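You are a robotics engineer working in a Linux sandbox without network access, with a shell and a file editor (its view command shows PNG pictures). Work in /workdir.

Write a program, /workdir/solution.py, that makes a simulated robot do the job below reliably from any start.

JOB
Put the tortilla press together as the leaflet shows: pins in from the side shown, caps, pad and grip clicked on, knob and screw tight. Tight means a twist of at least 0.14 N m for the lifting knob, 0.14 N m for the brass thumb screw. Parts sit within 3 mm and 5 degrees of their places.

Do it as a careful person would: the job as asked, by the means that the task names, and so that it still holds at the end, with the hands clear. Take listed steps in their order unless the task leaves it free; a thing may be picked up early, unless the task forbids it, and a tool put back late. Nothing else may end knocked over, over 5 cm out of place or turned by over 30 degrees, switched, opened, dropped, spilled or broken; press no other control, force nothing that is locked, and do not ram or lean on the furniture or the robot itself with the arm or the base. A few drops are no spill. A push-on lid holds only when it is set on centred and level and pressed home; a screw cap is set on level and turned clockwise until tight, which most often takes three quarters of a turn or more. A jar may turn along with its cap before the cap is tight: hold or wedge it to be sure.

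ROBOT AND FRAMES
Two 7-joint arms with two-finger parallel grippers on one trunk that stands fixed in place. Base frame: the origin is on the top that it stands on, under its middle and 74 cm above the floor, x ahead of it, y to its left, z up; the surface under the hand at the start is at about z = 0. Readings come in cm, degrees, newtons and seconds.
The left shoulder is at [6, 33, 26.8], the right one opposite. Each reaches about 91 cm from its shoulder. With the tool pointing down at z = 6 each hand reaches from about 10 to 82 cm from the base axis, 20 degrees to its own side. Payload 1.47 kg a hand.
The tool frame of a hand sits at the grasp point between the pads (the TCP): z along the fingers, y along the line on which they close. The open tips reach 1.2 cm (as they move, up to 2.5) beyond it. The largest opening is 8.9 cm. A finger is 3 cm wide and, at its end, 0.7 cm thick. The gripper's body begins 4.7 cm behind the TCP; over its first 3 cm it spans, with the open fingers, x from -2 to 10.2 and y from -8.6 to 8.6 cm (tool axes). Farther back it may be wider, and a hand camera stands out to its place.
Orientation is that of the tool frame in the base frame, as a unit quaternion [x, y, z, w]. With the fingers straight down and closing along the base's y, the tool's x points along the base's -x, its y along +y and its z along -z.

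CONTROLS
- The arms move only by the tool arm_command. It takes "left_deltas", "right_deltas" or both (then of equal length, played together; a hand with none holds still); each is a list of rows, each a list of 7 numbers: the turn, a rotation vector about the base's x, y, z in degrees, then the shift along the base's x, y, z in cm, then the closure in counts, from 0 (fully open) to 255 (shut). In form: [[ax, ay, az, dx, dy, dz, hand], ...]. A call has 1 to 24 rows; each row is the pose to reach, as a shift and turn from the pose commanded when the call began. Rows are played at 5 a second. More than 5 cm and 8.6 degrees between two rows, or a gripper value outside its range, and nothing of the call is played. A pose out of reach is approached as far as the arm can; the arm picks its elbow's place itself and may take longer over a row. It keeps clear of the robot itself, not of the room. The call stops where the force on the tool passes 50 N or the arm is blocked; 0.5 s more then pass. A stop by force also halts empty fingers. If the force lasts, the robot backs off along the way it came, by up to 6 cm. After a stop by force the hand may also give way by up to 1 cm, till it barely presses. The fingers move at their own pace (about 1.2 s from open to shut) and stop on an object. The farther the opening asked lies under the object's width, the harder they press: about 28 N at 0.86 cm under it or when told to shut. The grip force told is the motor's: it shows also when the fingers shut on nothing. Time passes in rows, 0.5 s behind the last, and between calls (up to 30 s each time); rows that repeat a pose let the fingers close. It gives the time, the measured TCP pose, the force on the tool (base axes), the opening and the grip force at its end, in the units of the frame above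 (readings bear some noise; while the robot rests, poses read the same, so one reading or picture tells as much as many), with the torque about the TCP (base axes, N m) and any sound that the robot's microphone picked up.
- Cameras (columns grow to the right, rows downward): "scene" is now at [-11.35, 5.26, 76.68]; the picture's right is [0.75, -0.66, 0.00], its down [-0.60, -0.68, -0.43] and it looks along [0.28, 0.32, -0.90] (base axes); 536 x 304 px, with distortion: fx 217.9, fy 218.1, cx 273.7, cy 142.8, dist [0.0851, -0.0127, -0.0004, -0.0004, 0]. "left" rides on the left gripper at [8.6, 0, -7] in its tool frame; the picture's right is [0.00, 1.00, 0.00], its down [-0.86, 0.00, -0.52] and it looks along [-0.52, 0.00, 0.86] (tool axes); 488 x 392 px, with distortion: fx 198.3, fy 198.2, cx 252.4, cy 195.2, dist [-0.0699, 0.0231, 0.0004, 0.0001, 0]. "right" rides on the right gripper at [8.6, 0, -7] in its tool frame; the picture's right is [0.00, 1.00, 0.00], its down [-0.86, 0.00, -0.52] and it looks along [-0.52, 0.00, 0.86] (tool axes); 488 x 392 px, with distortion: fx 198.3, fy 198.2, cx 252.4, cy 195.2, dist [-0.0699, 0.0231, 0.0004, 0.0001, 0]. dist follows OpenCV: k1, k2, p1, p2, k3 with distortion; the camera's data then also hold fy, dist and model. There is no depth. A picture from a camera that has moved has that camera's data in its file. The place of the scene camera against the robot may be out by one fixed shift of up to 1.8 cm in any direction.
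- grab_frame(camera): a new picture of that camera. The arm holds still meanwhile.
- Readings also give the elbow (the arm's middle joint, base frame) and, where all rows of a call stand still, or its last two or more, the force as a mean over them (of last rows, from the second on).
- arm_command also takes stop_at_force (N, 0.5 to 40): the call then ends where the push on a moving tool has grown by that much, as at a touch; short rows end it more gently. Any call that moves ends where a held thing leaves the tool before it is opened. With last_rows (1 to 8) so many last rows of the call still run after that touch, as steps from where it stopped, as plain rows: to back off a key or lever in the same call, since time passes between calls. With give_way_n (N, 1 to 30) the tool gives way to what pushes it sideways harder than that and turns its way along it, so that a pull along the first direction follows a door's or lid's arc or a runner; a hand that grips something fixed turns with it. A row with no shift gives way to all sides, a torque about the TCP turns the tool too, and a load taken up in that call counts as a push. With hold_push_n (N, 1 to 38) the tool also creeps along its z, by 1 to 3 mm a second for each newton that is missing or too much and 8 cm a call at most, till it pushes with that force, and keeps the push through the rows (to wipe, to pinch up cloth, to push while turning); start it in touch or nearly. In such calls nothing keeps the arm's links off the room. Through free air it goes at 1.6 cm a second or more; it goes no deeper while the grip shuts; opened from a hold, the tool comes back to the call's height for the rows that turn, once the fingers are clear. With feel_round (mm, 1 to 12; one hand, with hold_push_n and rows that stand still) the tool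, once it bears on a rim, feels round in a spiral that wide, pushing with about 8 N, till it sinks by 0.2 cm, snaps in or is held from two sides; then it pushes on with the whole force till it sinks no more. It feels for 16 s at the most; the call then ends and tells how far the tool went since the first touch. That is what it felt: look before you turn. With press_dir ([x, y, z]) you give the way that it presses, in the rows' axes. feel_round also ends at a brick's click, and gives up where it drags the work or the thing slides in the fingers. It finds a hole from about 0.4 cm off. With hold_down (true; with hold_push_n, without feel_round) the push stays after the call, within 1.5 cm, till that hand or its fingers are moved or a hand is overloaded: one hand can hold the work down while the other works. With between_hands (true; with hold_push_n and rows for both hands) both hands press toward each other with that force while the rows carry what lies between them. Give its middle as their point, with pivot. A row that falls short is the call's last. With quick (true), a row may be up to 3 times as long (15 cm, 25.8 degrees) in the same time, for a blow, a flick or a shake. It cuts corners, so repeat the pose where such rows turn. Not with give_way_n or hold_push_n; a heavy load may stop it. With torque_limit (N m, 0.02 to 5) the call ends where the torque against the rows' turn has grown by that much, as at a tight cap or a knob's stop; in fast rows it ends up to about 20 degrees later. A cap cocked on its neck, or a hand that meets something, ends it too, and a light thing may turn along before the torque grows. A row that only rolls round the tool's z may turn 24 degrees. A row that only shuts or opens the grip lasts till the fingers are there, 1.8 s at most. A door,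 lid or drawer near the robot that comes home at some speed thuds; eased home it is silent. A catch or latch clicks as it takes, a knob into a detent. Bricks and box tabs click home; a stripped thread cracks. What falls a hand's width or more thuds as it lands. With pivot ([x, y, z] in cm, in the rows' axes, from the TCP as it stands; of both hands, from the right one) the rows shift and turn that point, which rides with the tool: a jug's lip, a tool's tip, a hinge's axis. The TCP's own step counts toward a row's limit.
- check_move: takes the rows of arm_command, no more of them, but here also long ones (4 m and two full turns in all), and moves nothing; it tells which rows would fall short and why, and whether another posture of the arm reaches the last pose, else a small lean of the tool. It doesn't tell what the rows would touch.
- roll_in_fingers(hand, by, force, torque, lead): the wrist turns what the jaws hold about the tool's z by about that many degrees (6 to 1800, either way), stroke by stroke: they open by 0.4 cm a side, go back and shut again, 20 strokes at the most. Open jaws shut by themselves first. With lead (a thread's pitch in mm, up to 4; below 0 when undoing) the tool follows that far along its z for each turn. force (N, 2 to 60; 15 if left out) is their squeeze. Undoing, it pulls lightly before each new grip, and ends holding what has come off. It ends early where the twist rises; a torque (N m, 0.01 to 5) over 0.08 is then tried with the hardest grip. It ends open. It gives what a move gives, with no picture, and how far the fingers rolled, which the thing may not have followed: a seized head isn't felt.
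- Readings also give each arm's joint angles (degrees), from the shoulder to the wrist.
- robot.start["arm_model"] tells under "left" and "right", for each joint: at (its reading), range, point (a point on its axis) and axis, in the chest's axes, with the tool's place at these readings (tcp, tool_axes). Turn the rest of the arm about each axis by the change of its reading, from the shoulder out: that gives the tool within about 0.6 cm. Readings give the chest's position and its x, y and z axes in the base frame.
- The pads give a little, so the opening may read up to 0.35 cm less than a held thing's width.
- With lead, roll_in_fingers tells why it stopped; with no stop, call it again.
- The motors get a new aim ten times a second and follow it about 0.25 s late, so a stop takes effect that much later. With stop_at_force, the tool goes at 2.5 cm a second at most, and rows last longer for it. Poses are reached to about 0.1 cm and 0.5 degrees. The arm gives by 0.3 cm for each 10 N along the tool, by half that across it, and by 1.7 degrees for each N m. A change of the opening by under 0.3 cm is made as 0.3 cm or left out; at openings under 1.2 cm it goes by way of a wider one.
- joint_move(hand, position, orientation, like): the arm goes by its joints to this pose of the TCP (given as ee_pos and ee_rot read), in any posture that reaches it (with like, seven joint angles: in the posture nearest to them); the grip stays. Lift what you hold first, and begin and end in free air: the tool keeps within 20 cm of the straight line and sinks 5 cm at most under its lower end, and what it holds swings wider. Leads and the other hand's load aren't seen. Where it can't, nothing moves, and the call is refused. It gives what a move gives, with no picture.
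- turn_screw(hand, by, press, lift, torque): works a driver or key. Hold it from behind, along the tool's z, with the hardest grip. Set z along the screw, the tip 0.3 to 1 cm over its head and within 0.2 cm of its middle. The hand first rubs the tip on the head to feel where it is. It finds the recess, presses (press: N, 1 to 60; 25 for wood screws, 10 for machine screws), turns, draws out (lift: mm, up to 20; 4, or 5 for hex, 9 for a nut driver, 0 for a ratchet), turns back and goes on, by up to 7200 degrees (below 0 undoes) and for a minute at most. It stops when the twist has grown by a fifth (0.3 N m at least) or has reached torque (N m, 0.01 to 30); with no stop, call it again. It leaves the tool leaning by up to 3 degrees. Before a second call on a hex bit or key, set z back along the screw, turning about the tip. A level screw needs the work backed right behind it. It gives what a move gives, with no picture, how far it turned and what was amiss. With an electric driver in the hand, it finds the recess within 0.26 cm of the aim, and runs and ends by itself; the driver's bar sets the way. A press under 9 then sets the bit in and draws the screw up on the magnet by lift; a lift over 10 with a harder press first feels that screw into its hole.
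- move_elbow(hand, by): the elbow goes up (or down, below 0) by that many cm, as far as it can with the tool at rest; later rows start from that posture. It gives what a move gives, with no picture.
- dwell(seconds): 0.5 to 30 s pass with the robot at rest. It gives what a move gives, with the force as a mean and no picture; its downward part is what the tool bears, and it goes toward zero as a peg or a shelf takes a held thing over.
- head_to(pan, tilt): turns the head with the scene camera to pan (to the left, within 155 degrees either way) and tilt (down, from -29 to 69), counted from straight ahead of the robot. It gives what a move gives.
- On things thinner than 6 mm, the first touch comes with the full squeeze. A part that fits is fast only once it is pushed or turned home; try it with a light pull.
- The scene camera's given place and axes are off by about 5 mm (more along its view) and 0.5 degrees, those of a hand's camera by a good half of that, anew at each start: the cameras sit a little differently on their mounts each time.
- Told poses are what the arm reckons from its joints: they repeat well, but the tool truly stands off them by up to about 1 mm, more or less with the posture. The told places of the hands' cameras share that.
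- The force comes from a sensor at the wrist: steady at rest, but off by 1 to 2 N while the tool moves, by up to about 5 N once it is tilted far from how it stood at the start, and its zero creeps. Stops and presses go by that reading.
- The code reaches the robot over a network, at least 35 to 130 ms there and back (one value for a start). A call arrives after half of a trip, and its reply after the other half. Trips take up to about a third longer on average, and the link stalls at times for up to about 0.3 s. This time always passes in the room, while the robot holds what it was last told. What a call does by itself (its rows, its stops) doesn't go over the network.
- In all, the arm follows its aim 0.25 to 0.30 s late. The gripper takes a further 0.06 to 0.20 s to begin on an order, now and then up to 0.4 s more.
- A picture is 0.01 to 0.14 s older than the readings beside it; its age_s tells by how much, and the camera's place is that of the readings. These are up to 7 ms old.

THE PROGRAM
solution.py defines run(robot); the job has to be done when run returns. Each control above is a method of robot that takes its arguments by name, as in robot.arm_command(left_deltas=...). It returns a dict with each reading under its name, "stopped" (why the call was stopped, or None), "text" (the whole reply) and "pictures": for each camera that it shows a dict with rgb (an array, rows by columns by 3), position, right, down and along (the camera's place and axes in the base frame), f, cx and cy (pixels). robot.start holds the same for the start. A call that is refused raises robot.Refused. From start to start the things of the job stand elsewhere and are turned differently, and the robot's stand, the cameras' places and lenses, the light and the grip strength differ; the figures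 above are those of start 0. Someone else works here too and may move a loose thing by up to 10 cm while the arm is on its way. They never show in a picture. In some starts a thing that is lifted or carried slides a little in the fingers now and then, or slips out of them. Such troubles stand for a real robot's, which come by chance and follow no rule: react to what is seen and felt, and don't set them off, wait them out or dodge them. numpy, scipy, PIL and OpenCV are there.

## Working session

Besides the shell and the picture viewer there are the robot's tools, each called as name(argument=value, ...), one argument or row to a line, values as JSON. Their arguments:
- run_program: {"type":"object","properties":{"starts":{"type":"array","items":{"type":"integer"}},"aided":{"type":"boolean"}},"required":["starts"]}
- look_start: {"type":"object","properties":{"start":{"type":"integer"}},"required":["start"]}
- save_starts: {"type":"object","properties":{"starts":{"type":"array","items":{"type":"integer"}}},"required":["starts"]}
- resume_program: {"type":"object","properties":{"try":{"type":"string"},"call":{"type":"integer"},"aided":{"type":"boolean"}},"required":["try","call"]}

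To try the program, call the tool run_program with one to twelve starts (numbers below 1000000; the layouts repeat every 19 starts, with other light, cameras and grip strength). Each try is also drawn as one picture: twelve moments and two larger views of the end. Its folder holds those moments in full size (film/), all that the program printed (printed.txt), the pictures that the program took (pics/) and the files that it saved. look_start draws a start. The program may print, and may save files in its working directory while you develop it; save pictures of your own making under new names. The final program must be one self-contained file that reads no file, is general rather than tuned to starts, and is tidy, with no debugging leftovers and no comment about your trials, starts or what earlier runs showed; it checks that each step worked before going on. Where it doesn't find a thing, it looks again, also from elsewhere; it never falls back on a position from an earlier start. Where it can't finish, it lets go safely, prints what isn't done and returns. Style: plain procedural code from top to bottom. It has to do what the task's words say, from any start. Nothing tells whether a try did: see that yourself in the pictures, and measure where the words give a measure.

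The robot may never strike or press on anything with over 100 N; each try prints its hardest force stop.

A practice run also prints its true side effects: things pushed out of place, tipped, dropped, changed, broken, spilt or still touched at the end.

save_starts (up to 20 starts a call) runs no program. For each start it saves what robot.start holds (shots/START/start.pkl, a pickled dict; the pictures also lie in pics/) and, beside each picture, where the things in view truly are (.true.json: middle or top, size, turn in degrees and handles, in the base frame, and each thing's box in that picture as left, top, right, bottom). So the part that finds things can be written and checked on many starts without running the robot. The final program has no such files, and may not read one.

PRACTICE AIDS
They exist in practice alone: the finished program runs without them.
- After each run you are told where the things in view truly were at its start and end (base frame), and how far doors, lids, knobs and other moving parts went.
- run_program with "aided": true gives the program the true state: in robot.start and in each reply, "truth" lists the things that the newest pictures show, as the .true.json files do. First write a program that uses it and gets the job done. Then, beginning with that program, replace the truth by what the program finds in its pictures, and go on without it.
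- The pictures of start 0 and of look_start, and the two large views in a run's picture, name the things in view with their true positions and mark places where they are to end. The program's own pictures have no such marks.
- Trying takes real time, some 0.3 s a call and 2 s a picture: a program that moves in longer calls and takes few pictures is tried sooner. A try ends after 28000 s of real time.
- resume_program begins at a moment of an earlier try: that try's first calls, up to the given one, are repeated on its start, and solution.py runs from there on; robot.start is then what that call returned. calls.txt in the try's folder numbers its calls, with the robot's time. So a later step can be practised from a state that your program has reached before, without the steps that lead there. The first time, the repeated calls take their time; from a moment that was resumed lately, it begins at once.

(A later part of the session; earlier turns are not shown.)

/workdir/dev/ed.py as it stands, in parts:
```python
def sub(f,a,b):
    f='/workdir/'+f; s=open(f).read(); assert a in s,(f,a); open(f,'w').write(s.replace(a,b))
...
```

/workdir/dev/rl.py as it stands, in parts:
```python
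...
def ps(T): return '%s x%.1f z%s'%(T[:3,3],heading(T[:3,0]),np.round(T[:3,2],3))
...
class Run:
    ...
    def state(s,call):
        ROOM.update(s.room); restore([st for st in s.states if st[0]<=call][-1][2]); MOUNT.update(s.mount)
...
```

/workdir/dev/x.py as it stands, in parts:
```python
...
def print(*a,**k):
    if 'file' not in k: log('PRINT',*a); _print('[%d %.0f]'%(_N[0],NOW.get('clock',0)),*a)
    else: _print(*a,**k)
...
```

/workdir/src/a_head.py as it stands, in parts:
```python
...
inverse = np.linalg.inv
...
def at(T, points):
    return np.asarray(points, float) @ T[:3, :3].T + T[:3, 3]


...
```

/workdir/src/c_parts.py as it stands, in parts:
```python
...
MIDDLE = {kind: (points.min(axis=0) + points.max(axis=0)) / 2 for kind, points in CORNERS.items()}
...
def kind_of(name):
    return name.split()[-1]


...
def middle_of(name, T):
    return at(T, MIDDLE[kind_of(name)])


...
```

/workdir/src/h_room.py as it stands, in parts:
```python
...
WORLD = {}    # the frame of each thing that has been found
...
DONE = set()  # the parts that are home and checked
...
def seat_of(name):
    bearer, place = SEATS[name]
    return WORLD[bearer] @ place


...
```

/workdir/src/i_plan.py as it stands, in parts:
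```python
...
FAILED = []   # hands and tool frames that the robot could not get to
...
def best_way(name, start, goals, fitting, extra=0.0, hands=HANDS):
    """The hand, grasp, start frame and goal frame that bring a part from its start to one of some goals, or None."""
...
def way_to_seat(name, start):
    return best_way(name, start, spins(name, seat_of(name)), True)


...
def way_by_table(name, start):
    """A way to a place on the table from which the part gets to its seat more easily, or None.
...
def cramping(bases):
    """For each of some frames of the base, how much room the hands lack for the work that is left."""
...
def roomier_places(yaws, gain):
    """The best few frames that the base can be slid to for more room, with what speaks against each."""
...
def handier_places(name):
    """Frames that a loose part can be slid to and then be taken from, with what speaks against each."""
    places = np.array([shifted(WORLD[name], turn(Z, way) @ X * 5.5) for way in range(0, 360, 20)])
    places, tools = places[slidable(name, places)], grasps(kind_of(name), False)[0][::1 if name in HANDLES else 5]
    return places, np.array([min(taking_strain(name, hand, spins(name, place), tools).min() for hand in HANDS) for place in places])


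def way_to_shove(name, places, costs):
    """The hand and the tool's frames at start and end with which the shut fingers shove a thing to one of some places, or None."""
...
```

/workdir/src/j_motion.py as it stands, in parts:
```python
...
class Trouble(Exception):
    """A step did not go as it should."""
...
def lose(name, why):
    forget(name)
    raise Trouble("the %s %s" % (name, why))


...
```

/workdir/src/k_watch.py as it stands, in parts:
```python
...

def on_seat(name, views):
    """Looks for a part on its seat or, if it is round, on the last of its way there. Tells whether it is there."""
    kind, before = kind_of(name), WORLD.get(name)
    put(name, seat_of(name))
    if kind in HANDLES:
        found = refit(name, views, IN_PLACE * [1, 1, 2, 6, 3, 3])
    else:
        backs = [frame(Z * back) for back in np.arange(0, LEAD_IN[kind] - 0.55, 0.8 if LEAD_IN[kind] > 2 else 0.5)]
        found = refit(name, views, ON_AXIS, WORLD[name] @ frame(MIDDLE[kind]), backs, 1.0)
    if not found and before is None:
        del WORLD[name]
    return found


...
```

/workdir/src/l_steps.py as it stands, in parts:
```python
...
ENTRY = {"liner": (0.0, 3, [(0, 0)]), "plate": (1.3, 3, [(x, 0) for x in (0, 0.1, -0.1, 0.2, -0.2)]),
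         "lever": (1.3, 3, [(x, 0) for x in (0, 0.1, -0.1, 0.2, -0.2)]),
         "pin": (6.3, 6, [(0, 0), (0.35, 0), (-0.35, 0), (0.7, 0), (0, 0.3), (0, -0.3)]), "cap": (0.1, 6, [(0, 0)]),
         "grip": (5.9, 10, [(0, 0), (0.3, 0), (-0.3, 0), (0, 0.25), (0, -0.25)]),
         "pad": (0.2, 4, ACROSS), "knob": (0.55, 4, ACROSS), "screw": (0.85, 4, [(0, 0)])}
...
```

```bash
cd /workdir; cat src/m_secure.py src/n_run.py; cat dev/x.py dev/mk.sh dev/rl.py dev/ed.py dev/emb.py
```

```text
# ---------------------------------------------------------------- making the parts fast

def come_to(name, tools, costs, opening, touching):
    """Brings a hand over the handiest of some tool frames, given in the axes of a part's bearer, and looks from there.

    Gives the hand, that frame's index and the view."""
    bearer, maps = SEATS[name][0], obstacles(*touching)
    table = np.array([strain(hand, WORLD[bearer] @ tools, (opening,), maps) + costs for hand in HANDS])
    if not np.isfinite(table.min()):
        make_room(0.0)
        raise Trouble("there is no room to work on the %s" % name)
    row, index = np.unravel_index(table.argmin(), table.shape)
    hand, before = HANDS[row], WORLD[bearer]
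    travel(hand, shifted(before @ tools[index], 5 * Z))
    set_gap(hand, opening)
    view = look(hand)
    check_bearer(name, [view])
    if apart(before, WORLD[bearer]) > 1.5:
        raise Trouble("the press has shifted")
    return hand, index, view


def holds_at_seat(name):
    """The fitting grasps of a part on its seat, in its bearer's axes, with what speaks against each."""
    tools, costs = grasps(kind_of(name), True)
    goals = spins(name, SEATS[name][1])
    return (goals[None] @ tools[:, None]).reshape(-1, 4, 4), np.repeat(costs, len(goals))


def out_of_seat(name, view):
    """Finds a part at its seat. Tells how far out it stands along its z."""
    if not on_seat(name, [view]):
        FAILED.append((view["camera"], view["tool"]))
        lose(name, "is not on its seat")
    return at(inverse(seat_of(name)), middle_of(name, WORLD[name]))[2] - MIDDLE[kind_of(name)][2]


def press_till_snap(hand, direction, step):
    """Presses on bit by bit. Tells whether a snap was heard."""
    snaps, start, before = NOW["snaps"], tool(hand)[:3, 3], np.array(NOW[hand + "_force"])
    for _ in range(14):
        stopped = move(hand, shifted(tool(hand), direction * step), step)
        if stopped or NOW["snaps"] > snaps or (before - NOW[hand + "_force"]) @ direction > 30 or (tool(hand)[:3, 3] - start) @ direction > 1.5:
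            break
    return NOW["snaps"] > snaps


def check_lying(name):
    """Makes sure that the liner, the plate or the lever lies in its place, and centres it within its hinge's play."""
    hinged = {"plate": "back cap", "lever": "front cap"}.get(name) in DONE
    handles = ("knob", "screw") if hinged and name == "plate" else (name,)
    if len(handles) > 1:
        tools = np.array([SEATS[name][1] @ pointing_down(SEATS[handle][1][:3, 3] + Z * 3.7, yaw, lean) for handle in handles
                          for lean in (0, -15, 15) for yaw in (90, -90)])
        costs = np.zeros(len(tools))
    else:
        tools, costs = holds_at_seat(name)
    hand, index, view = come_to(name, tools, costs, max(OPENING[handle] for handle in handles), handles)
    if not on_seat(name, [view]):
        FAILED.append((hand, view["tool"]))
        if not hinged:
            forget(name)
        raise Trouble("the %s is not seen on its seat" % name)
    off = inverse(seat_of(name)) @ WORLD[name]
    if hinged and abs(at(off, (0, 12 * (name == "lever"), 0))[0]) > 0.12:
        close_at(hand, WORLD["base"] @ tools[index], handles[index * len(handles) // len(tools)])
        let_go(hand, gap(hand) + 1.2)
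    elif not hinged and (np.linalg.norm(off[:3, 3]) > (0.3 if name == "liner" else 0.45) or np.linalg.norm(rotation_between(np.eye(4), off)) > 4.5):
        del BEARER[name]
        raise Trouble("the %s lies askew" % name)


def push_pin_home(name):
    tools, costs = holds_at_seat(name)
    hand, index, view = come_to(name, tools, costs, OPENING["pin"], (name,))
    out = out_of_seat(name, view)
    if out > 0.17:
        home = WORLD["base"] @ tools[index]
        close_at(hand, shifted(home, seat_of(name)[:3, 2] * out), name)
        left = push(hand, shifted(home, seat_of(name)[:3, 2] * -0.3), 6, 0.2)
        let_go(hand, WIDTH["pin"] + 1.2)
        if left > 0.7:
            raise Trouble("the %s does not go home" % name)


def click_cap(name):
    """One finger holds the pin by pressing on its head, while the other squeezes the cap on."""
    pin, tip = name.replace("cap", "pin"), frame((-3.2, SEATS[name][1][1, 3], 4.4), turn(Y, 3))
    tools = np.array([tip @ pointing_down(X * OPEN_GAP / 2, yaw, lean) @ frame(-Z * tip_reach(OPEN_GAP))
                      for lean in (0, -12, 12) for yaw in (90, -90)])
    hand, index, view = come_to(name, tools, np.repeat([0, 1, 1], 2), OPEN_GAP, (name, pin))
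    DONE.discard(pin)
    out = out_of_seat(name, view)
    if out_of_seat(pin, view) > 0.45:
        raise Trouble("the %s has slid back" % pin)
    goal, snaps = shifted(WORLD["base"] @ tools[index], WORLD["base"][:3, 0] * max(0.0, out - 0.45)), NOW["snaps"]
    settle(hand, shifted(goal, 1.2 * Z))
    if push(hand, goal, 6, 0.2) < 0.8:
        pressure = (28, 30, 25)[NOW["troubles"] % 3]
        for force, closure in ((8, 0), (18, 0), (pressure, 0), (pressure, 255), (2, 255)):
            CLOSURE[hand] = closure
            play(hand, [tool(hand)] * 7, hold_push_n=force, press_dir=[0, 0, -1])
        set_gap(hand, gap(hand) + 0.8)
    move(hand, shifted(tool(hand), 3 * Z), 1.0)
    if NOW["snaps"] == snaps:
        FAILED.append((hand, goal))
        raise Trouble("the %s has not clicked" % name)
    DONE.add(pin)


def click_pad(name):
    """Presses the pad home with the shut fingers."""
    top = SEATS[name][1][2, 3] + CORNERS[name][:, 2].max()
    tools = np.array([pointing_down((0, 0, top + 0.5), yaw, lean) @ frame(-Z * tip_reach(0)) for lean in (0, -10, 10) for yaw in range(0, 360, 30)])
    hand, index, view = come_to(name, tools, np.repeat([0, 1, 1], 12), 0.0, (name,))
    out_of_seat(name, view)
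    goal, snaps = WORLD["plate"] @ tools[index], NOW["snaps"]
    move(hand, shifted(goal, Z))
    push(hand, shifted(goal, -Z), 6, 0.2)
    clicked = NOW["snaps"] > snaps or press_till_snap(hand, -Z, 0.25)
    move(hand, shifted(goal, 3 * Z))
    if not clicked:
        raise Trouble("the pad has not clicked")


def click_grip(name):
    """Takes the grip again and pushes it home; faster at each try, so that the press has no time to slide."""
    tools, costs = holds_at_seat(name)
    hand, index, view = come_to(name, tools, costs, OPENING[name], (name, "lever"))
    along = seat_of(name)[:3, 2]
    close_at(hand, shifted(WORLD["lever"] @ tools[index], along * out_of_seat(name, view)), name)
    start, clicked = tool(hand), press_till_snap(hand, -along, min(0.3 + 0.7 * NOW["troubles"], 2.4))
    move(hand, shifted(tool(hand), 0.25 * along + Z * (start[2, 3] - tool(hand)[2, 3])), 0.5)
    let_go(hand, OPENING[name])
    if not clicked:
        raise Trouble("the grip has not clicked")


def tighten(name):
    """Rolls the knob or the screw down its thread till the twist tells that it is tight."""
    place, run = SEATS[name][1][:3, 3], ENTRY[name][0]
    tools = np.array([pointing_down(place + Z * (3.65 + run), yaw) for yaw in range(0, 360, 15)])
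    hand, index, view = come_to(name, tools, 0, WIDTH[name] + 1.3, (name,))
    out = out_of_seat(name, view)
    goal = frame(middle_of(name, WORLD[name]) * [1, 1, 0] + Z * (seat_of(name)[2, 3] + 3.65 + out), (WORLD["plate"] @ tools[index])[:3, :3])
    close_at(hand, goal, name)
    stopped = None
    for _ in range(4):
        stopped = stopped or call("roll_in_fingers", hand=hand, by=1440, force=15, torque=0.21, lead=1.5 if name == "screw" else 1.0)
    let_go(hand, WIDTH[name] + 1.3)
    view = look(hand)
    check_bearer(name, [view])
    if out_of_seat(name, view) > 0.3 or "twist" not in (stopped or ""):
        raise Trouble("the %s is not tight" % name)
    if name == "screw":
        DONE.discard("plate")


SECURE = {"liner": check_lying, "plate": check_lying, "lever": check_lying, "pin": push_pin_home, "cap": click_cap,
          "pad": click_pad, "grip": click_grip, "knob": tighten, "screw": tighten}


# ---------------------------------------------------------------- the job

def work_on(name):
    """Does the next thing that is needed to get a part home."""
    if LOAD and (LOAD["name"] != name or LOAD["misses"] > 2 or not LOAD["way"]["fitting"]):
        set_down()
    elif LOST:
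        find(next(iter(LOST)))
    elif LOAD:
        deliver(name)
    elif NOW.get("roomy for") != name and BEARER.get(name) != SEATS[name][0]:
        NOW["roomy for"] = name
        make_room(3.0 if "plate" in BEARER else 1.5)
    elif name not in BEARER and kind_of(name) in RESTS and NOW.get("seen closely") != name:
        forget(name)
    elif BEARER.get(name) != SEATS[name][0]:
        fetch(name)
    else:
        SECURE[kind_of(name)](name)
        put(name, seat_of(name))
        DONE.add(name)


def assemble():
    """Works through the leaflet's steps that are not done. Tells whether all of them are done then."""
    rounds, troubles = dict.fromkeys(SEATS, 0), dict.fromkeys(SEATS, 0)
    while len(DONE) < len(SEATS):
        name = next(name for name in SEATS if name not in DONE)
        if rounds[name] > 70 or troubles[name] > 15:
            return False
        rounds[name] += 1
        NOW["troubles"] = troubles[name]
        try:
            work_on(name)
        except Trouble as trouble:
            print("%s: %s" % (name, trouble))
            troubles[name] += 1
            if LOAD:
                LOAD["misses"] += 1
    return True


def clear_away():
    """Puts down what is still held and takes the hands clear."""
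    for action in (lambda: LOAD and set_down(), lambda: LOAD and let_go(LOAD["hand"], OPEN_GAP), lambda: glide(BUSY[0], PARK[BUSY[0]])):
        try:
            action()
        except Trouble as trouble:
            print(trouble)


def run(robot):
    NOW.update(robot.start, robot=robot, snaps=0, surveys=0)
    LOST.update(dict.fromkeys(("base", "board", "liner", "plate", "pad", "knob", "screw")))
    if assemble():
        DONE.difference_update(("plate", "back pin", "lever", "front pin"))
        assemble()
    clear_away()
    missing = [name for name in SEATS if name not in DONE]
    print("Not done: " + ", ".join(missing) if missing else "The press is put together.")


# ======================================================== development logger
import pickle, time, traceback, copy
np.set_printoptions(precision=2, suppress=True, linewidth=200)
TN={'base':'press base','board':'parts board','liner':'press liner','plate':'top plate','pad':'lever pad','knob':'lifting knob','screw':'brass thumb screw','lever':'press lever','grip':'lever grip','pin':'hinge pin','cap':'pin cap'}
_LOG=open('log.txt','w'); _N=[0]; _VIEWS=[]; _STATES=[]; _DEPTH=[0]
def log(*a):
    print('%4d %6.1f'%(_N[0],NOW.get('clock',0)),'  '*_DEPTH[0]+' '.join(str(x) for x in a),file=_LOG,flush=True)
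def ps(T): return '%s x%.1f z%s'%(T[:3,3],heading(T[:3,0]),np.round(T[:3,2],3))
def terr(name,T):
    if T is None: return ''
    k=kind_of(name); ts=[t for t in (NOW.get('truth') or []) if t['name']==TN[k]]
    if not ts: return ''
    m=middle_of(name,T); t=min(ts,key=lambda t:np.linalg.norm(m-t['centre']))
    if k in RESTS: return 'ERR %s tilt %.0f/%s'%(m-t['centre'],angle(T[:3,2],Z),t['tilt'])
    yaw=heading(T[:3,0])
    return 'ERR %s yaw %.1f'%(m-t['centre'],wrap(yaw-t['yaw']))
class _Spy:
    def __init__(s,r): s._r=r; s.start=r.start; s.Refused=r.Refused
    def __getattr__(s,n):
        f=getattr(s._r,n)
        def g(**k):
            _N[0]+=1
            try: r=f(**k)
            except s._r.Refused as e:
                log('REFUSED',n,str(e)[:200]); raise
            if n=='grab_frame':
                if 'truth' in r: NOW['truth']=r['truth']
                return r
            h=k.get('hand') or ('left' if 'left_deltas' in k else 'right')
            ex=[l for l in r['text'].split('\n') if l.startswith(('heard','fingers rolled'))]
            F=np.array(r[h+'_force'])
            if r['stopped'] or ex or np.linalg.norm(F)>4 or n!='arm_command':
                log('.',n[:5],h[0],r[h+'_ee_pos'],'F',F,'gap',r[h+'_finger_gap'],(r['stopped'] or '')[:70],ex or '','t=%.1f'%r['clock'])
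            return r
        return g
def _wrap(fn,before=None,after=None,indent=False):
    f=globals()[fn]
    def g(*a,**k):
        if before: log(before(*a,**k))
        _DEPTH[0]+=indent; t0=time.process_time()
        try: r=f(*a,**k)
        finally: _DEPTH[0]-=indent
        if after:
            s=after(r,*a,**k)
            if s: log(s+(' cpu %.1f'%(time.process_time()-t0) if time.process_time()-t0>1 else ''))
        return r
    globals()[fn]=g
def _state(): return copy.deepcopy(dict(WORLD=WORLD,BEARER=BEARER,MOUNT=MOUNT,LOAD=LOAD,LOST=LOST,DONE=DONE,FAILED=FAILED,BUSY=BUSY,CLOSURE=CLOSURE,WOOD=WOOD,NOW={k:v for k,v in NOW.items() if k not in ('robot','pictures','arm_model')}))
def _looked(v,hand):
    _VIEWS.append(dict(call=_N[0],camera=hand,told=v['tool']@MOUNT[hand],focal=v['focal'],centre=v['centre'],dist=v['dist'],tool=v['tool'],gap=v['gap'],joints={h:joints_of(h) for h in HANDS},state=_state()))
    return 'look %s %s'%(hand,ps(tool(hand)))
def _work(name):
    _STATES.append((_N[0],name,_state())); return '== work_on '+name
def _way(w): return w and '%s cost %.1f start-tool %s goal-tool %s'%(w['hand'],w['cost'],ps(w['start']@w['grasp']),ps(w['goal']@w['grasp']))
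_wrap('look',after=_looked)
_wrap('work_on',before=_work,indent=True)
_wrap('fit_mount',after=lambda r,v:'mount %s share %.2f'%(r[0][:3,3]-[8.6,0,-7],r[1]))
_wrap('search',after=lambda r,n,*a:'search %s mark %.2f %s %s'%(n,r[0],r[1] is not None and ps(r[1]),terr(n,r[1])))
_wrap('way_to_seat',after=lambda r,n,s:_DEPTH[0]<=2 and 'way_to_seat %s'%_way(r))
_wrap('way_by_table',after=lambda r,n,s:'way_by_table %s'%_way(r),indent=True)
_wrap('roomier_places',after=lambda r,*a:'roomier %s from %s cramp %.1f'%(len(r[0]) and '%s %.1f'%(ps(r[0][0]),r[1][0]),ps(WORLD['base']),cramping(WORLD['base'][None])[0]))
_wrap('way_to_shove',after=lambda r,n,*a:'way_to_shove %s %s'%(n,r and '%s %.1f %s -> %s'%(r['hand'],r['cost'],ps(r['start']),r['end'][:3,3])))
_wrap('push',after=lambda r,h,g,l,*a:'push left %.2f lim %s at %s'%(r,l,tool(h)[:3,3]))
_wrap('travel',after=lambda r,h,g:'travelled %s %s q%s'%(h,ps(tool(h)),joints_of(h).round(0)))
_wrap('out_of_seat',after=lambda r,n,*a:'out_of_seat %s %.2f'%(n,r))
_wrap('close_at',after=lambda r,h,g,n:'closed on %s gap %.2f at %s'%(n,gap(h),ps(tool(h))))
_wrap('let_go',after=lambda r,h,o:'let go')
_LAST={}
_fit=fit
def fit(name,T,views,*a,**k):
    r=_fit(name,T,views,*a,**k); _LAST.setdefault('shares',[]).append(r[1]); return r
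_judged=judged
def judged(*a,**k):
    r=_judged(*a,**k); _LAST.setdefault('marks',[]).append(r[0]); return r
def _clear(f):
    def g(*a,**k):
        _LAST.clear(); return f(*a,**k)
    return g
for _n in ('refit','check_loose','check_load'): globals()[_n]=_clear(globals()[_n])
_wrap('refit',after=lambda r,n,v,*a,**k:'refit %s %s share %.2f col %.2f %s %s'%(n,r,max(_LAST['shares']),colour_match(n,WORLD[n],v),ps(WORLD[n]),terr(n,WORLD[n])))
_wrap('check_loose',after=lambda r,n,v:'loose %s mark %.2f %s %s'%(n,max(_LAST['marks']),ps(WORLD[n]),terr(n,WORLD[n])))
_wrap('check_load',after=lambda r,v:'load share %.2f n%d moved %s turned %s %s'%(max(_LAST['shares']),len(_LAST['shares']),middle_of(LOAD['name'],LOAD['frame'])-middle_of(LOAD['name'],LOAD['taken']),rotation_between(LOAD['taken'],LOAD['frame']).round(1),terr(LOAD['name'],load_frame()))+' TAKEN '+terr(LOAD['name'],tool(LOAD['hand'])@LOAD['taken'])+' s0 %.2f'%_LAST['shares'][0])
_wrap('lose',before=lambda n,w:'LOSE %s %s marks %s'%(n,w,np.round(max(_LAST.get('marks',[0])),2)))
for _n in ('find','fetch','deliver','set_down','make_room','clear_away'): _wrap(_n,before=lambda *a,_n=_n:_n+' '+' '.join(map(str,a)),indent=True)
_print=print
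def print(*a,**k):
    if 'file' not in k: log('PRINT',*a); _print('[%d %.0f]'%(_N[0],NOW.get('clock',0)),*a)
    else: _print(*a,**k)
_run=run
def run(robot):
    try: _run(_Spy(robot))
    except Exception:
        print(traceback.format_exc()[-1200:])
    finally:
        pickle.dump(dict(views=_VIEWS,states=_STATES,ROOM={k:(v.astype(np.float16) if v.dtype.kind=='f' else v) for k,v in ROOM.items()}),open('log.pkl','wb'))
        print('cpu %.0f'%time.process_time())
#!/bin/bash
# mk.sh [experiment.py] : library + logger + experiment -> solution.py
cd /workdir; cat $(ls src/[a-y]_*.py) dev/x.py $1 > solution.py; python3 -c "import ast;ast.parse(open('solution.py').read())"; date
"""Offline access to the views of a logged run: R=Run('026_start1'); v=R.view(191) restores the state and gives the view."""
import pickle,glob,sys,time,copy,os
for f in sorted(glob.glob('/workdir/src/[a-y]_*.py')): exec(open(f).read())
np.set_printoptions(precision=2, suppress=True, linewidth=200)
TN={'base':'press base','board':'parts board','liner':'press liner','plate':'top plate','pad':'lever pad','knob':'lifting knob','screw':'brass thumb screw','lever':'press lever','grip':'lever grip','pin':'hinge pin','cap':'pin cap'}
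def ps(T): return '%s x%.1f z%s'%(T[:3,3],heading(T[:3,0]),np.round(T[:3,2],3))
def terr(name,T):
    if T is None: return ''
    k=kind_of(name); ts=[t for t in (NOW.get('truth') or []) if t['name']==TN[k]]
    if not ts: return ''
    m=middle_of(name,T); t=min(ts,key=lambda t:np.linalg.norm(m-t['centre']))
    if k in RESTS: return 'ERR %s tilt %.0f/%s'%(m-t['centre'],angle(T[:3,2],Z),t['tilt'])
    return 'ERR %s yaw %.1f'%(m-t['centre'],wrap(heading(T[:3,0])-t['yaw']))
def restore(st):
    st=copy.deepcopy(st)
    for T in st['WORLD'].values(): T[:3,:3]=Rotation.from_matrix(T[:3,:3]).as_matrix()
    for k,v in st.items():
        g=globals()[k]
        if isinstance(g,list): g[:]=v
        else: g.clear(); g.update(v)
class Run:
    def __init__(s,name):
        s.dir='/workdir/runs/'+name; d=pickle.load(open(s.dir+'/log.pkl','rb'))
        s.views={v['call']:v for v in d['views']}; s.files=dict(zip(s.views,sorted((f for f in glob.glob(s.dir+'/pics/*.png') if not os.path.basename(f).startswith('000')),key=lambda f:int(os.path.basename(f).split('_')[0])))); s.states=d['states']
        s.room={k:(v.astype(np.float32) if v.dtype.kind=='f' else v) for k,v in d['ROOM'].items()}; ROOM.update(s.room)
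        s.mount=None; m={}
        for h in HANDS:
            cs=[c for c in sorted(s.views) if s.views[c]['camera']==h][:3]
            if len(cs)==3:
                v0=s.views[cs[0]]; MOUNT[h]=inverse(v0['tool'])@v0['told']; m[h]=fit_mount([s.view(c,False) for c in cs])[0]
        s.mount=m; MOUNT.update(m)
    def state(s,call):
        ROOM.update(s.room); restore([st for st in s.states if st[0]<=call][-1][2]); MOUNT.update(s.mount)
    def view(s,call,state=True):
        m=s.views[call]; st=m['state']
        if state: ROOM.update(s.room); restore(st); MOUNT.update(s.mount)
        rgb=cv2.imread(s.files[call])[:,:,::-1].copy()
        L=st['LOAD']; loads=[(shape_of(L['name']),m['tool']@L['frame'])] if L else []
        pic=dict(rgb=rgb,position=m['told'][:3,3],right=m['told'][:3,0],down=m['told'][:3,1],along=m['told'][:3,2],f=m['focal'][0],fy=m['focal'][1],cx=m['centre'][0],cy=m['centre'][1],dist=m['dist'])
        return make_view(pic,m['camera'],m['tool'],m['gap'],robot_shapes(m['joints'],m['camera']),loads)
def overlay(v,things,sc=2,held=()):
    """things: names in WORLD or (name,T)"""
    im=cv2.resize(v['rgb'][:,:,::-1],None,fx=sc,fy=sc,interpolation=cv2.INTER_CUBIC)
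    for th in things:
        n,T=(th,WORLD[th]) if isinstance(th,str) else th
        isload=LOAD and LOAD['name']==n
        p,uv,nr=seen_edges(v,shape_of(n),T,[] if isload else (neighbours(n,T) if n in WORLD else [])+v['loads'])
        if len(p)<2: continue
        off,st=edge_offsets(v,uv,nr,1.5); ok=(abs(off)<1.1)&(st>4)
        for u,o in zip(uv,ok): cv2.circle(im,tuple(int(round(x*16)) for x in (u+.5)*sc-.5),12,(0,255,0) if o else (255,0,255),-1,cv2.LINE_AA,4)
    return im
def grid(ims,cols,out):
    H=max(i.shape[0] for i in ims);W=max(i.shape[1] for i in ims)
    ims=[cv2.copyMakeBorder(i,0,H-i.shape[0],0,W-i.shape[1],0) for i in ims]
    while len(ims)%cols: ims.append(ims[0]*0)
    cv2.imwrite(out,np.vstack([np.hstack(ims[i:i+cols]) for i in range(0,len(ims),cols)]))
def crop(im,v,point,half,sc):
    u=project(v,[point])[0]*sc; x,y=int(u[0]),int(u[1]); h=int(half*sc)
    im=cv2.copyMakeBorder(im,h,h,h,h,0); x=min(max(x,0),im.shape[1]-2*h); y=min(max(y,0),im.shape[0]-2*h)
    return im[y:y+2*h,x:x+2*h]
def sub(f,a,b):
    f='/workdir/'+f; s=open(f).read(); assert a in s,(f,a); open(f,'w').write(s.replace(a,b))
def between(f,a,b,new):
    f='/workdir/'+f; s=open(f).read(); i=s.index(a); j=s.index(b,i) if b else len(s); open(f,'w').write(s[:i]+new+s[j:])
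"""emb.py run call experiment.py : builds solution.py that restores the logged state at that call (a view's call or a work_on call) and runs exp(robot)"""
import sys,base64,zlib,subprocess
exec(open('/workdir/dev/rl.py').read())
R=Run(sys.argv[1]); call=int(sys.argv[2])
cands=[(c,0,v['state']) for c,v in R.views.items() if c<=call]+[(c,1,st) for c,n,st in R.states if c<=call]
c,_,st=sorted(cands,key=lambda x:x[:2])[-1]
st=copy.deepcopy(st); st['MOUNT']=R.mount
st['NOW']={k:v for k,v in st['NOW'].items() if k in ('snaps','surveys','troubles','roomy for','seen closely')}
room={k:(v.astype(np.float16) if v.dtype.kind=='f' else v) for k,v in R.room.items()}
blob=base64.b64encode(zlib.compress(pickle.dumps((st,room),2))).decode()
open('/tmp/exp.py','w').write('''
import base64,zlib
_BLOB=%r
def _run(robot):
    st,room=pickle.loads(zlib.decompress(base64.b64decode(_BLOB)))
    for k,v in st.items():
        g=globals()[k]
        if isinstance(g,list): g[:]=v
        else: g.update(v)
    ROOM.update({k:(v.astype(np.float32) if v.dtype.kind=='f' else v) for k,v in room.items()})
    NOW.update(robot.start,robot=robot)
    if 'left_ee_pos' not in NOW or 'right_ee_pos' not in NOW: call('dwell',seconds=0.5)
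    _N[0]=%d
    exp(robot)
'''%(blob,call)+open(sys.argv[3]).read())
print('state of call',c); subprocess.call(['/workdir/dev/mk.sh','/tmp/exp.py'])
```

```bash
cd /workdir; for k in cap pad knob screw grip pin; do echo $k: $(grep -h "out_of_seat.*$k " runs/03[0-5]_start*/log.txt | awk '{print $NF}' | sort -n | tr '\n' ' '); done; cat dev/t_seat.py
```

```text
cap: -0.04 -0.03 0.01 0.01 0.01 0.02 0.02 0.03 0.03 0.04 0.05 0.06 0.09 0.11 0.14 0.16 0.20
pad: 0.05 0.10 0.11 0.12 0.14 0.14 0.16 0.19 0.27
knob: -0.02 0.03 0.03 0.06 0.06 0.07 0.08 0.10 0.10 0.58 0.63 0.63 0.65 0.65 0.67 0.68 0.69 0.69
screw: 0.08 0.11 0.12 0.13 0.14 0.15 0.16 0.18 0.21 0.51 0.52 0.59 0.59 0.60 0.62 0.63 0.71 0.73
grip: 0.28 0.29 0.31 0.32 0.40 0.46 0.48
pin: -0.24 -0.15 -0.14 -0.12 -0.11 -0.10 -0.10 -0.10 -0.10 -0.09 -0.09 -0.08 -0.08 -0.07 -0.07 -0.07 -0.07 -0.07 -0.06 -0.04 -0.03 -0.02 -0.01 -0.00 -0.00 0.00 0.00 0.00 0.01 0.02 0.02 0.02 0.02 0.03 0.04 0.05 0.05 0.07 0.07 0.09 0.09 0.10 0.14 0.14 0.15 0.16 0.16 0.38 1.07 1.93 3.72
exec(open('/workdir/dev/rl.py').read())
import re
def marks(name,views):
    kind=kind_of(name); WORLD[name]=seat=seat_of(name); out=[]
    for back in np.arange(0, LEAD_IN[kind] - 0.55, 0.8 if LEAD_IN[kind] > 2 else 0.5):
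        T,s=fit_thing(name,seat@frame(Z*back),views,ON_AXIS,seat@frame(MIDDLE[kind]))
        c=colour_match(name,T,views); out.append((s+min(c,.4),s,c,at(inverse(seat),middle_of(name,T))[2]-MIDDLE[kind][2]))
    return max(out)
res={}
for r in sorted(glob.glob('/workdir/runs/032_*')):
    R=Run(os.path.basename(r)); seen=set()
    for l in open(r+'/log.txt'):
        m=re.match(r'\s*(\d+) .*refit (\w+ pin|\w+ cap|pad|knob|screw|grip) (\w+) share',l)
        if not m or (m[1],m[2]) in seen: continue
        seen.add((m[1],m[2]))
        c=int(m[1]); n=m[2]; v=R.view(c); NOW['troubles']=0
        try: check_bearer(n,[v])
        except Trouble as e: print(r,c,e); continue
        seat=seat_of(n); k=kind_of(n)
        ts=[at(inverse(seat),t['centre'])-MIDDLE[k] for t in NOW['truth'] if t['name']==TN[k]]; ts=[t for t in ts if np.hypot(*t[:2])<.7]
        x=marks(n,[v])
        if ts: res.setdefault((k,'there'),[]).append((*x[:3],x[3]-ts[0][2]))
        else: res.setdefault((k,'gone'),[]).append(x)
        for o in {'back pin':('back cap',),'back cap':('pad',),'pad':('knob','screw'),'knob':('screw',),'front pin':('front cap','grip')}.get(n,()):
            if BEARER.get(o)!=SEATS[o][0] and shows(v,middle_of(o,seat_of(o))): res.setdefault((kind_of(o),'gone'),[]).append(marks(o,[v]))
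    for c in sorted(R.views):
        st=R.views[c]['state']
        if st['LOAD'].get('name') in ('pad',) and np.linalg.norm(R.views[c]['tool'][:2,3]-st['WORLD']['base'][:2,3])<3:
            v=R.view(c); res.setdefault(('pad','gone held'),[]).append(marks('pad',[v]))
for k in sorted(res):
    a=np.array(res[k]); print(k,len(a),*[n+str(np.percentile(a[:,i],[0,10,50,90,100])) for i,n in enumerate(('mark','share','col','out'))])
```

```bash
cd /workdir; python3 - <<'E'
exec(open('dev/ed.py').read())
sub('src/k_watch.py','''def on_seat(name, views):''','''def standing_out(name):
    """How far a round part stands out from its seat, along its z."""
    return at(inverse(seat_of(name)), middle_of(name, WORLD[name]))[2] - MIDDLE[kind_of(name)][2]


def on_seat(name, views):''')
sub('src/k_watch.py','''backs, 1.0)
''','''backs, 1.0)
        found = found and -0.45 < standing_out(name) < ENTRY[kind][0] + 0.7
''')
sub('src/m_secure.py','''    return at(inverse(seat_of(name)), middle_of(name, WORLD[name]))[2] - MIDDLE[kind_of(name)][2]
''','''    return standing_out(name)
''')
sub('src/m_secure.py','''    if not clicked:
        raise Trouble("the pad has not clicked")''','''    if not clicked:
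        lose(name, "has not clicked")''')
E
cat > dev/t_plan.py <<'E'
exec(open('/workdir/dev/rl.py').read())
def sh(w): return w and '%s %.1f %s -> %s'%(w['hand'],w['cost'],ps(w['start']),w['end'][:3,3])
def wy(w): return w and '%s cost %.1f start-tool %s goal-tool %s'%(w['hand'],w['cost'],ps(w['start']@w['grasp']),ps(w['goal']@w['grasp']))
for run,c,name in (('032_start3',36,'liner'),):
    R=Run(run); R.state(c); FAILED.clear(); print(run,c,{k:ps(v) for k,v in WORLD.items() if k in ('base','liner','plate')})
    t=time.time(); print(wy(way_to_seat(name,WORLD[name])), time.time()-t)
    t=time.time(); print(wy(way_by_table(name,WORLD[name])), time.time()-t)
    t=time.time(); p,cs=handier_places(name); print(len(p),cs,time.time()-t)
    t=time.time(); print(sh(way_to_shove(name,p,cs)),time.time()-t)
for run,c in (('032_start10',310),('032_start2',130)):
    R=Run(run); R.state(c); FAILED.clear(); print(run,c,ps(WORLD['base']),DONE,'cramp',cramping(WORLD['base'][None]))
    t=time.time(); p,cs=roomier_places((0,),0.0); print(len(p),cs,time.time()-t)
    t=time.time(); print(sh(way_to_shove('base',p,cs)),time.time()-t)
E
python3 dev/t_plan.py
```

```text
032_start3 36 {'base': '[31.98 35.21  0.  ] x-91.8 z[0. 0. 1.]', 'plate': '[ 8.85 60.62  0.07] x176.8 z[-0. -0.  1.]', 'liner': '[42.95 60.66  0.05] x-9.0 z[-0. -0.  1.]'}
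None 0.008964061737060547
None 0.12161111831665039
13 [2.33  inf 0.27 0.27 0.2  0.09 0.09 0.1  0.1  0.66 2.64  inf  inf] 0.26887083053588867
left 1.9 [41.89 51.87  2.88] x30.0 z[-0.22 -0.13 -0.97] -> [42.98 58.07  2.88] 1.2918117046356201
032_start10 310 [26.03 24.67  0.  ] x-92.1 z[0. 0. 1.] {'knob', 'liner', 'screw', 'back pin', 'back cap', 'lever', 'pad', 'plate'} cramp [7.91]
16 [1.94 2.   2.08 2.22 2.23 2.4  2.42 2.58 2.59 2.71 2.79 2.8  2.8  2.86 3.01 3.02] 0.058069705963134766
left 3.5 [12.86 20.53  4.25] x-90.0 z[ 0.    0.5  -0.87] -> [22.64 22.7   4.25] 1.8594887256622314
032_start2 130 [27.3  28.81  0.  ] x101.5 z[0. 0. 1.] {'liner', 'back pin', 'plate'} cramp [8.7]
6 [4.4  7.48 7.5  8.08 8.16 8.36] 0.03465580940246582
left 5.7 [17.81 19.35  4.13] x-60.0 z[-0.13  0.22 -0.97] -> [29.4  29.89  4.13] 0.6591010093688965
```

```bash
cd /workdir; cat > dev/t_plan2.py <<'E'
exec(open('/workdir/dev/rl.py').read())
def wy(w): return w and '%s cost %.1f start %s goal %s'%(w['hand'],w['cost'],ps(w['start']),ps(w['goal']))
for r in sorted(glob.glob('/workdir/runs/032_*')):
    R=Run(os.path.basename(r))
    c=[s[0] for s in R.states if not s[2]['LOST']][0]
    R.state(c); FAILED.clear()
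    t=time.time(); p,cs=roomier_places((0,-8,8,-16,16),1.5)
    w=best_way('base',WORLD['base'],p,False,cs)
    print(r[-8:],'cramp %.1f'%cramping(WORLD['base'][None])[0],len(p),len(p) and '%.1f'%cramping(p[:1])[0],wy(w),'%.1f'%(time.time()-t))
E
python3 dev/t_plan2.py
```

```text
2_start1 cramp 4.8 16 0.0 left cost 1.3 start [30.29 26.68  0.  ] x-85.8 z[ 0. -0.  1.] goal [34.29 26.68  0.  ] x-93.8 z[0. 0. 1.] 0.2
_start10 cramp 8.0 0 0 None 0.1
_start12 cramp 4.0 16 0.0 left cost 1.9 start [17.22 59.19  0.  ] x168.5 z[0. 0. 1.] goal [18.22 63.19  0.  ] x168.5 z[0. 0. 1.] 0.2
_start13 cramp 3.4 16 0.0 left cost 1.3 start [32.34 28.85  0.  ] x-79.8 z[ 0. -0.  1.] goal [36.34 29.85  0.  ] x-87.8 z[0. 0. 1.] 0.2
_start14 cramp 1.8 0 0 None 0.1
_start15 cramp 4.6 16 0.0 left cost 1.0 start [29.91 38.14  0.  ] x-90.1 z[0. 0. 1.] goal [34.91 38.14  0.  ] x-90.1 z[0. 0. 1.] 0.2
_start16 cramp 5.5 16 0.6 left cost 2.1 start [30.53 28.06  0.  ] x-78.9 z[ 0. -0.  1.] goal [33.53 29.06  0.  ] x-94.9 z[0. 0. 1.] 0.2
_start17 cramp 7.3 16 0.0 left cost 2.3 start [23.87 48.1   0.  ] x-103.8 z[0. 0. 1.] goal [30.87 52.1   0.  ] x-103.8 z[0. 0. 1.] 0.2
_start18 cramp 2.2 3 0.1 left cost 1.4 start [33.82 28.73  0.  ] x-78.2 z[ 0. -0.  1.] goal [35.82 29.73  0.  ] x-78.2 z[0. 0. 1.] 0.2
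2_start2 cramp 8.6 0 0 None 0.1
2_start3 cramp 2.3 0 0 None 0.1
2_start8 cramp 7.8 16 0.0 left cost 3.1 start [22.67 17.11  0.  ] x-108.3 z[0. 0. 1.] goal [32.67 22.11  0.  ] x-108.3 z[0. 0. 1.] 0.2
```

```bash
cd /workdir; dev/mk.sh; rm -rf old/src_036; cp -r src old/src_036
```

```text
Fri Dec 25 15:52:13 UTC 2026
```

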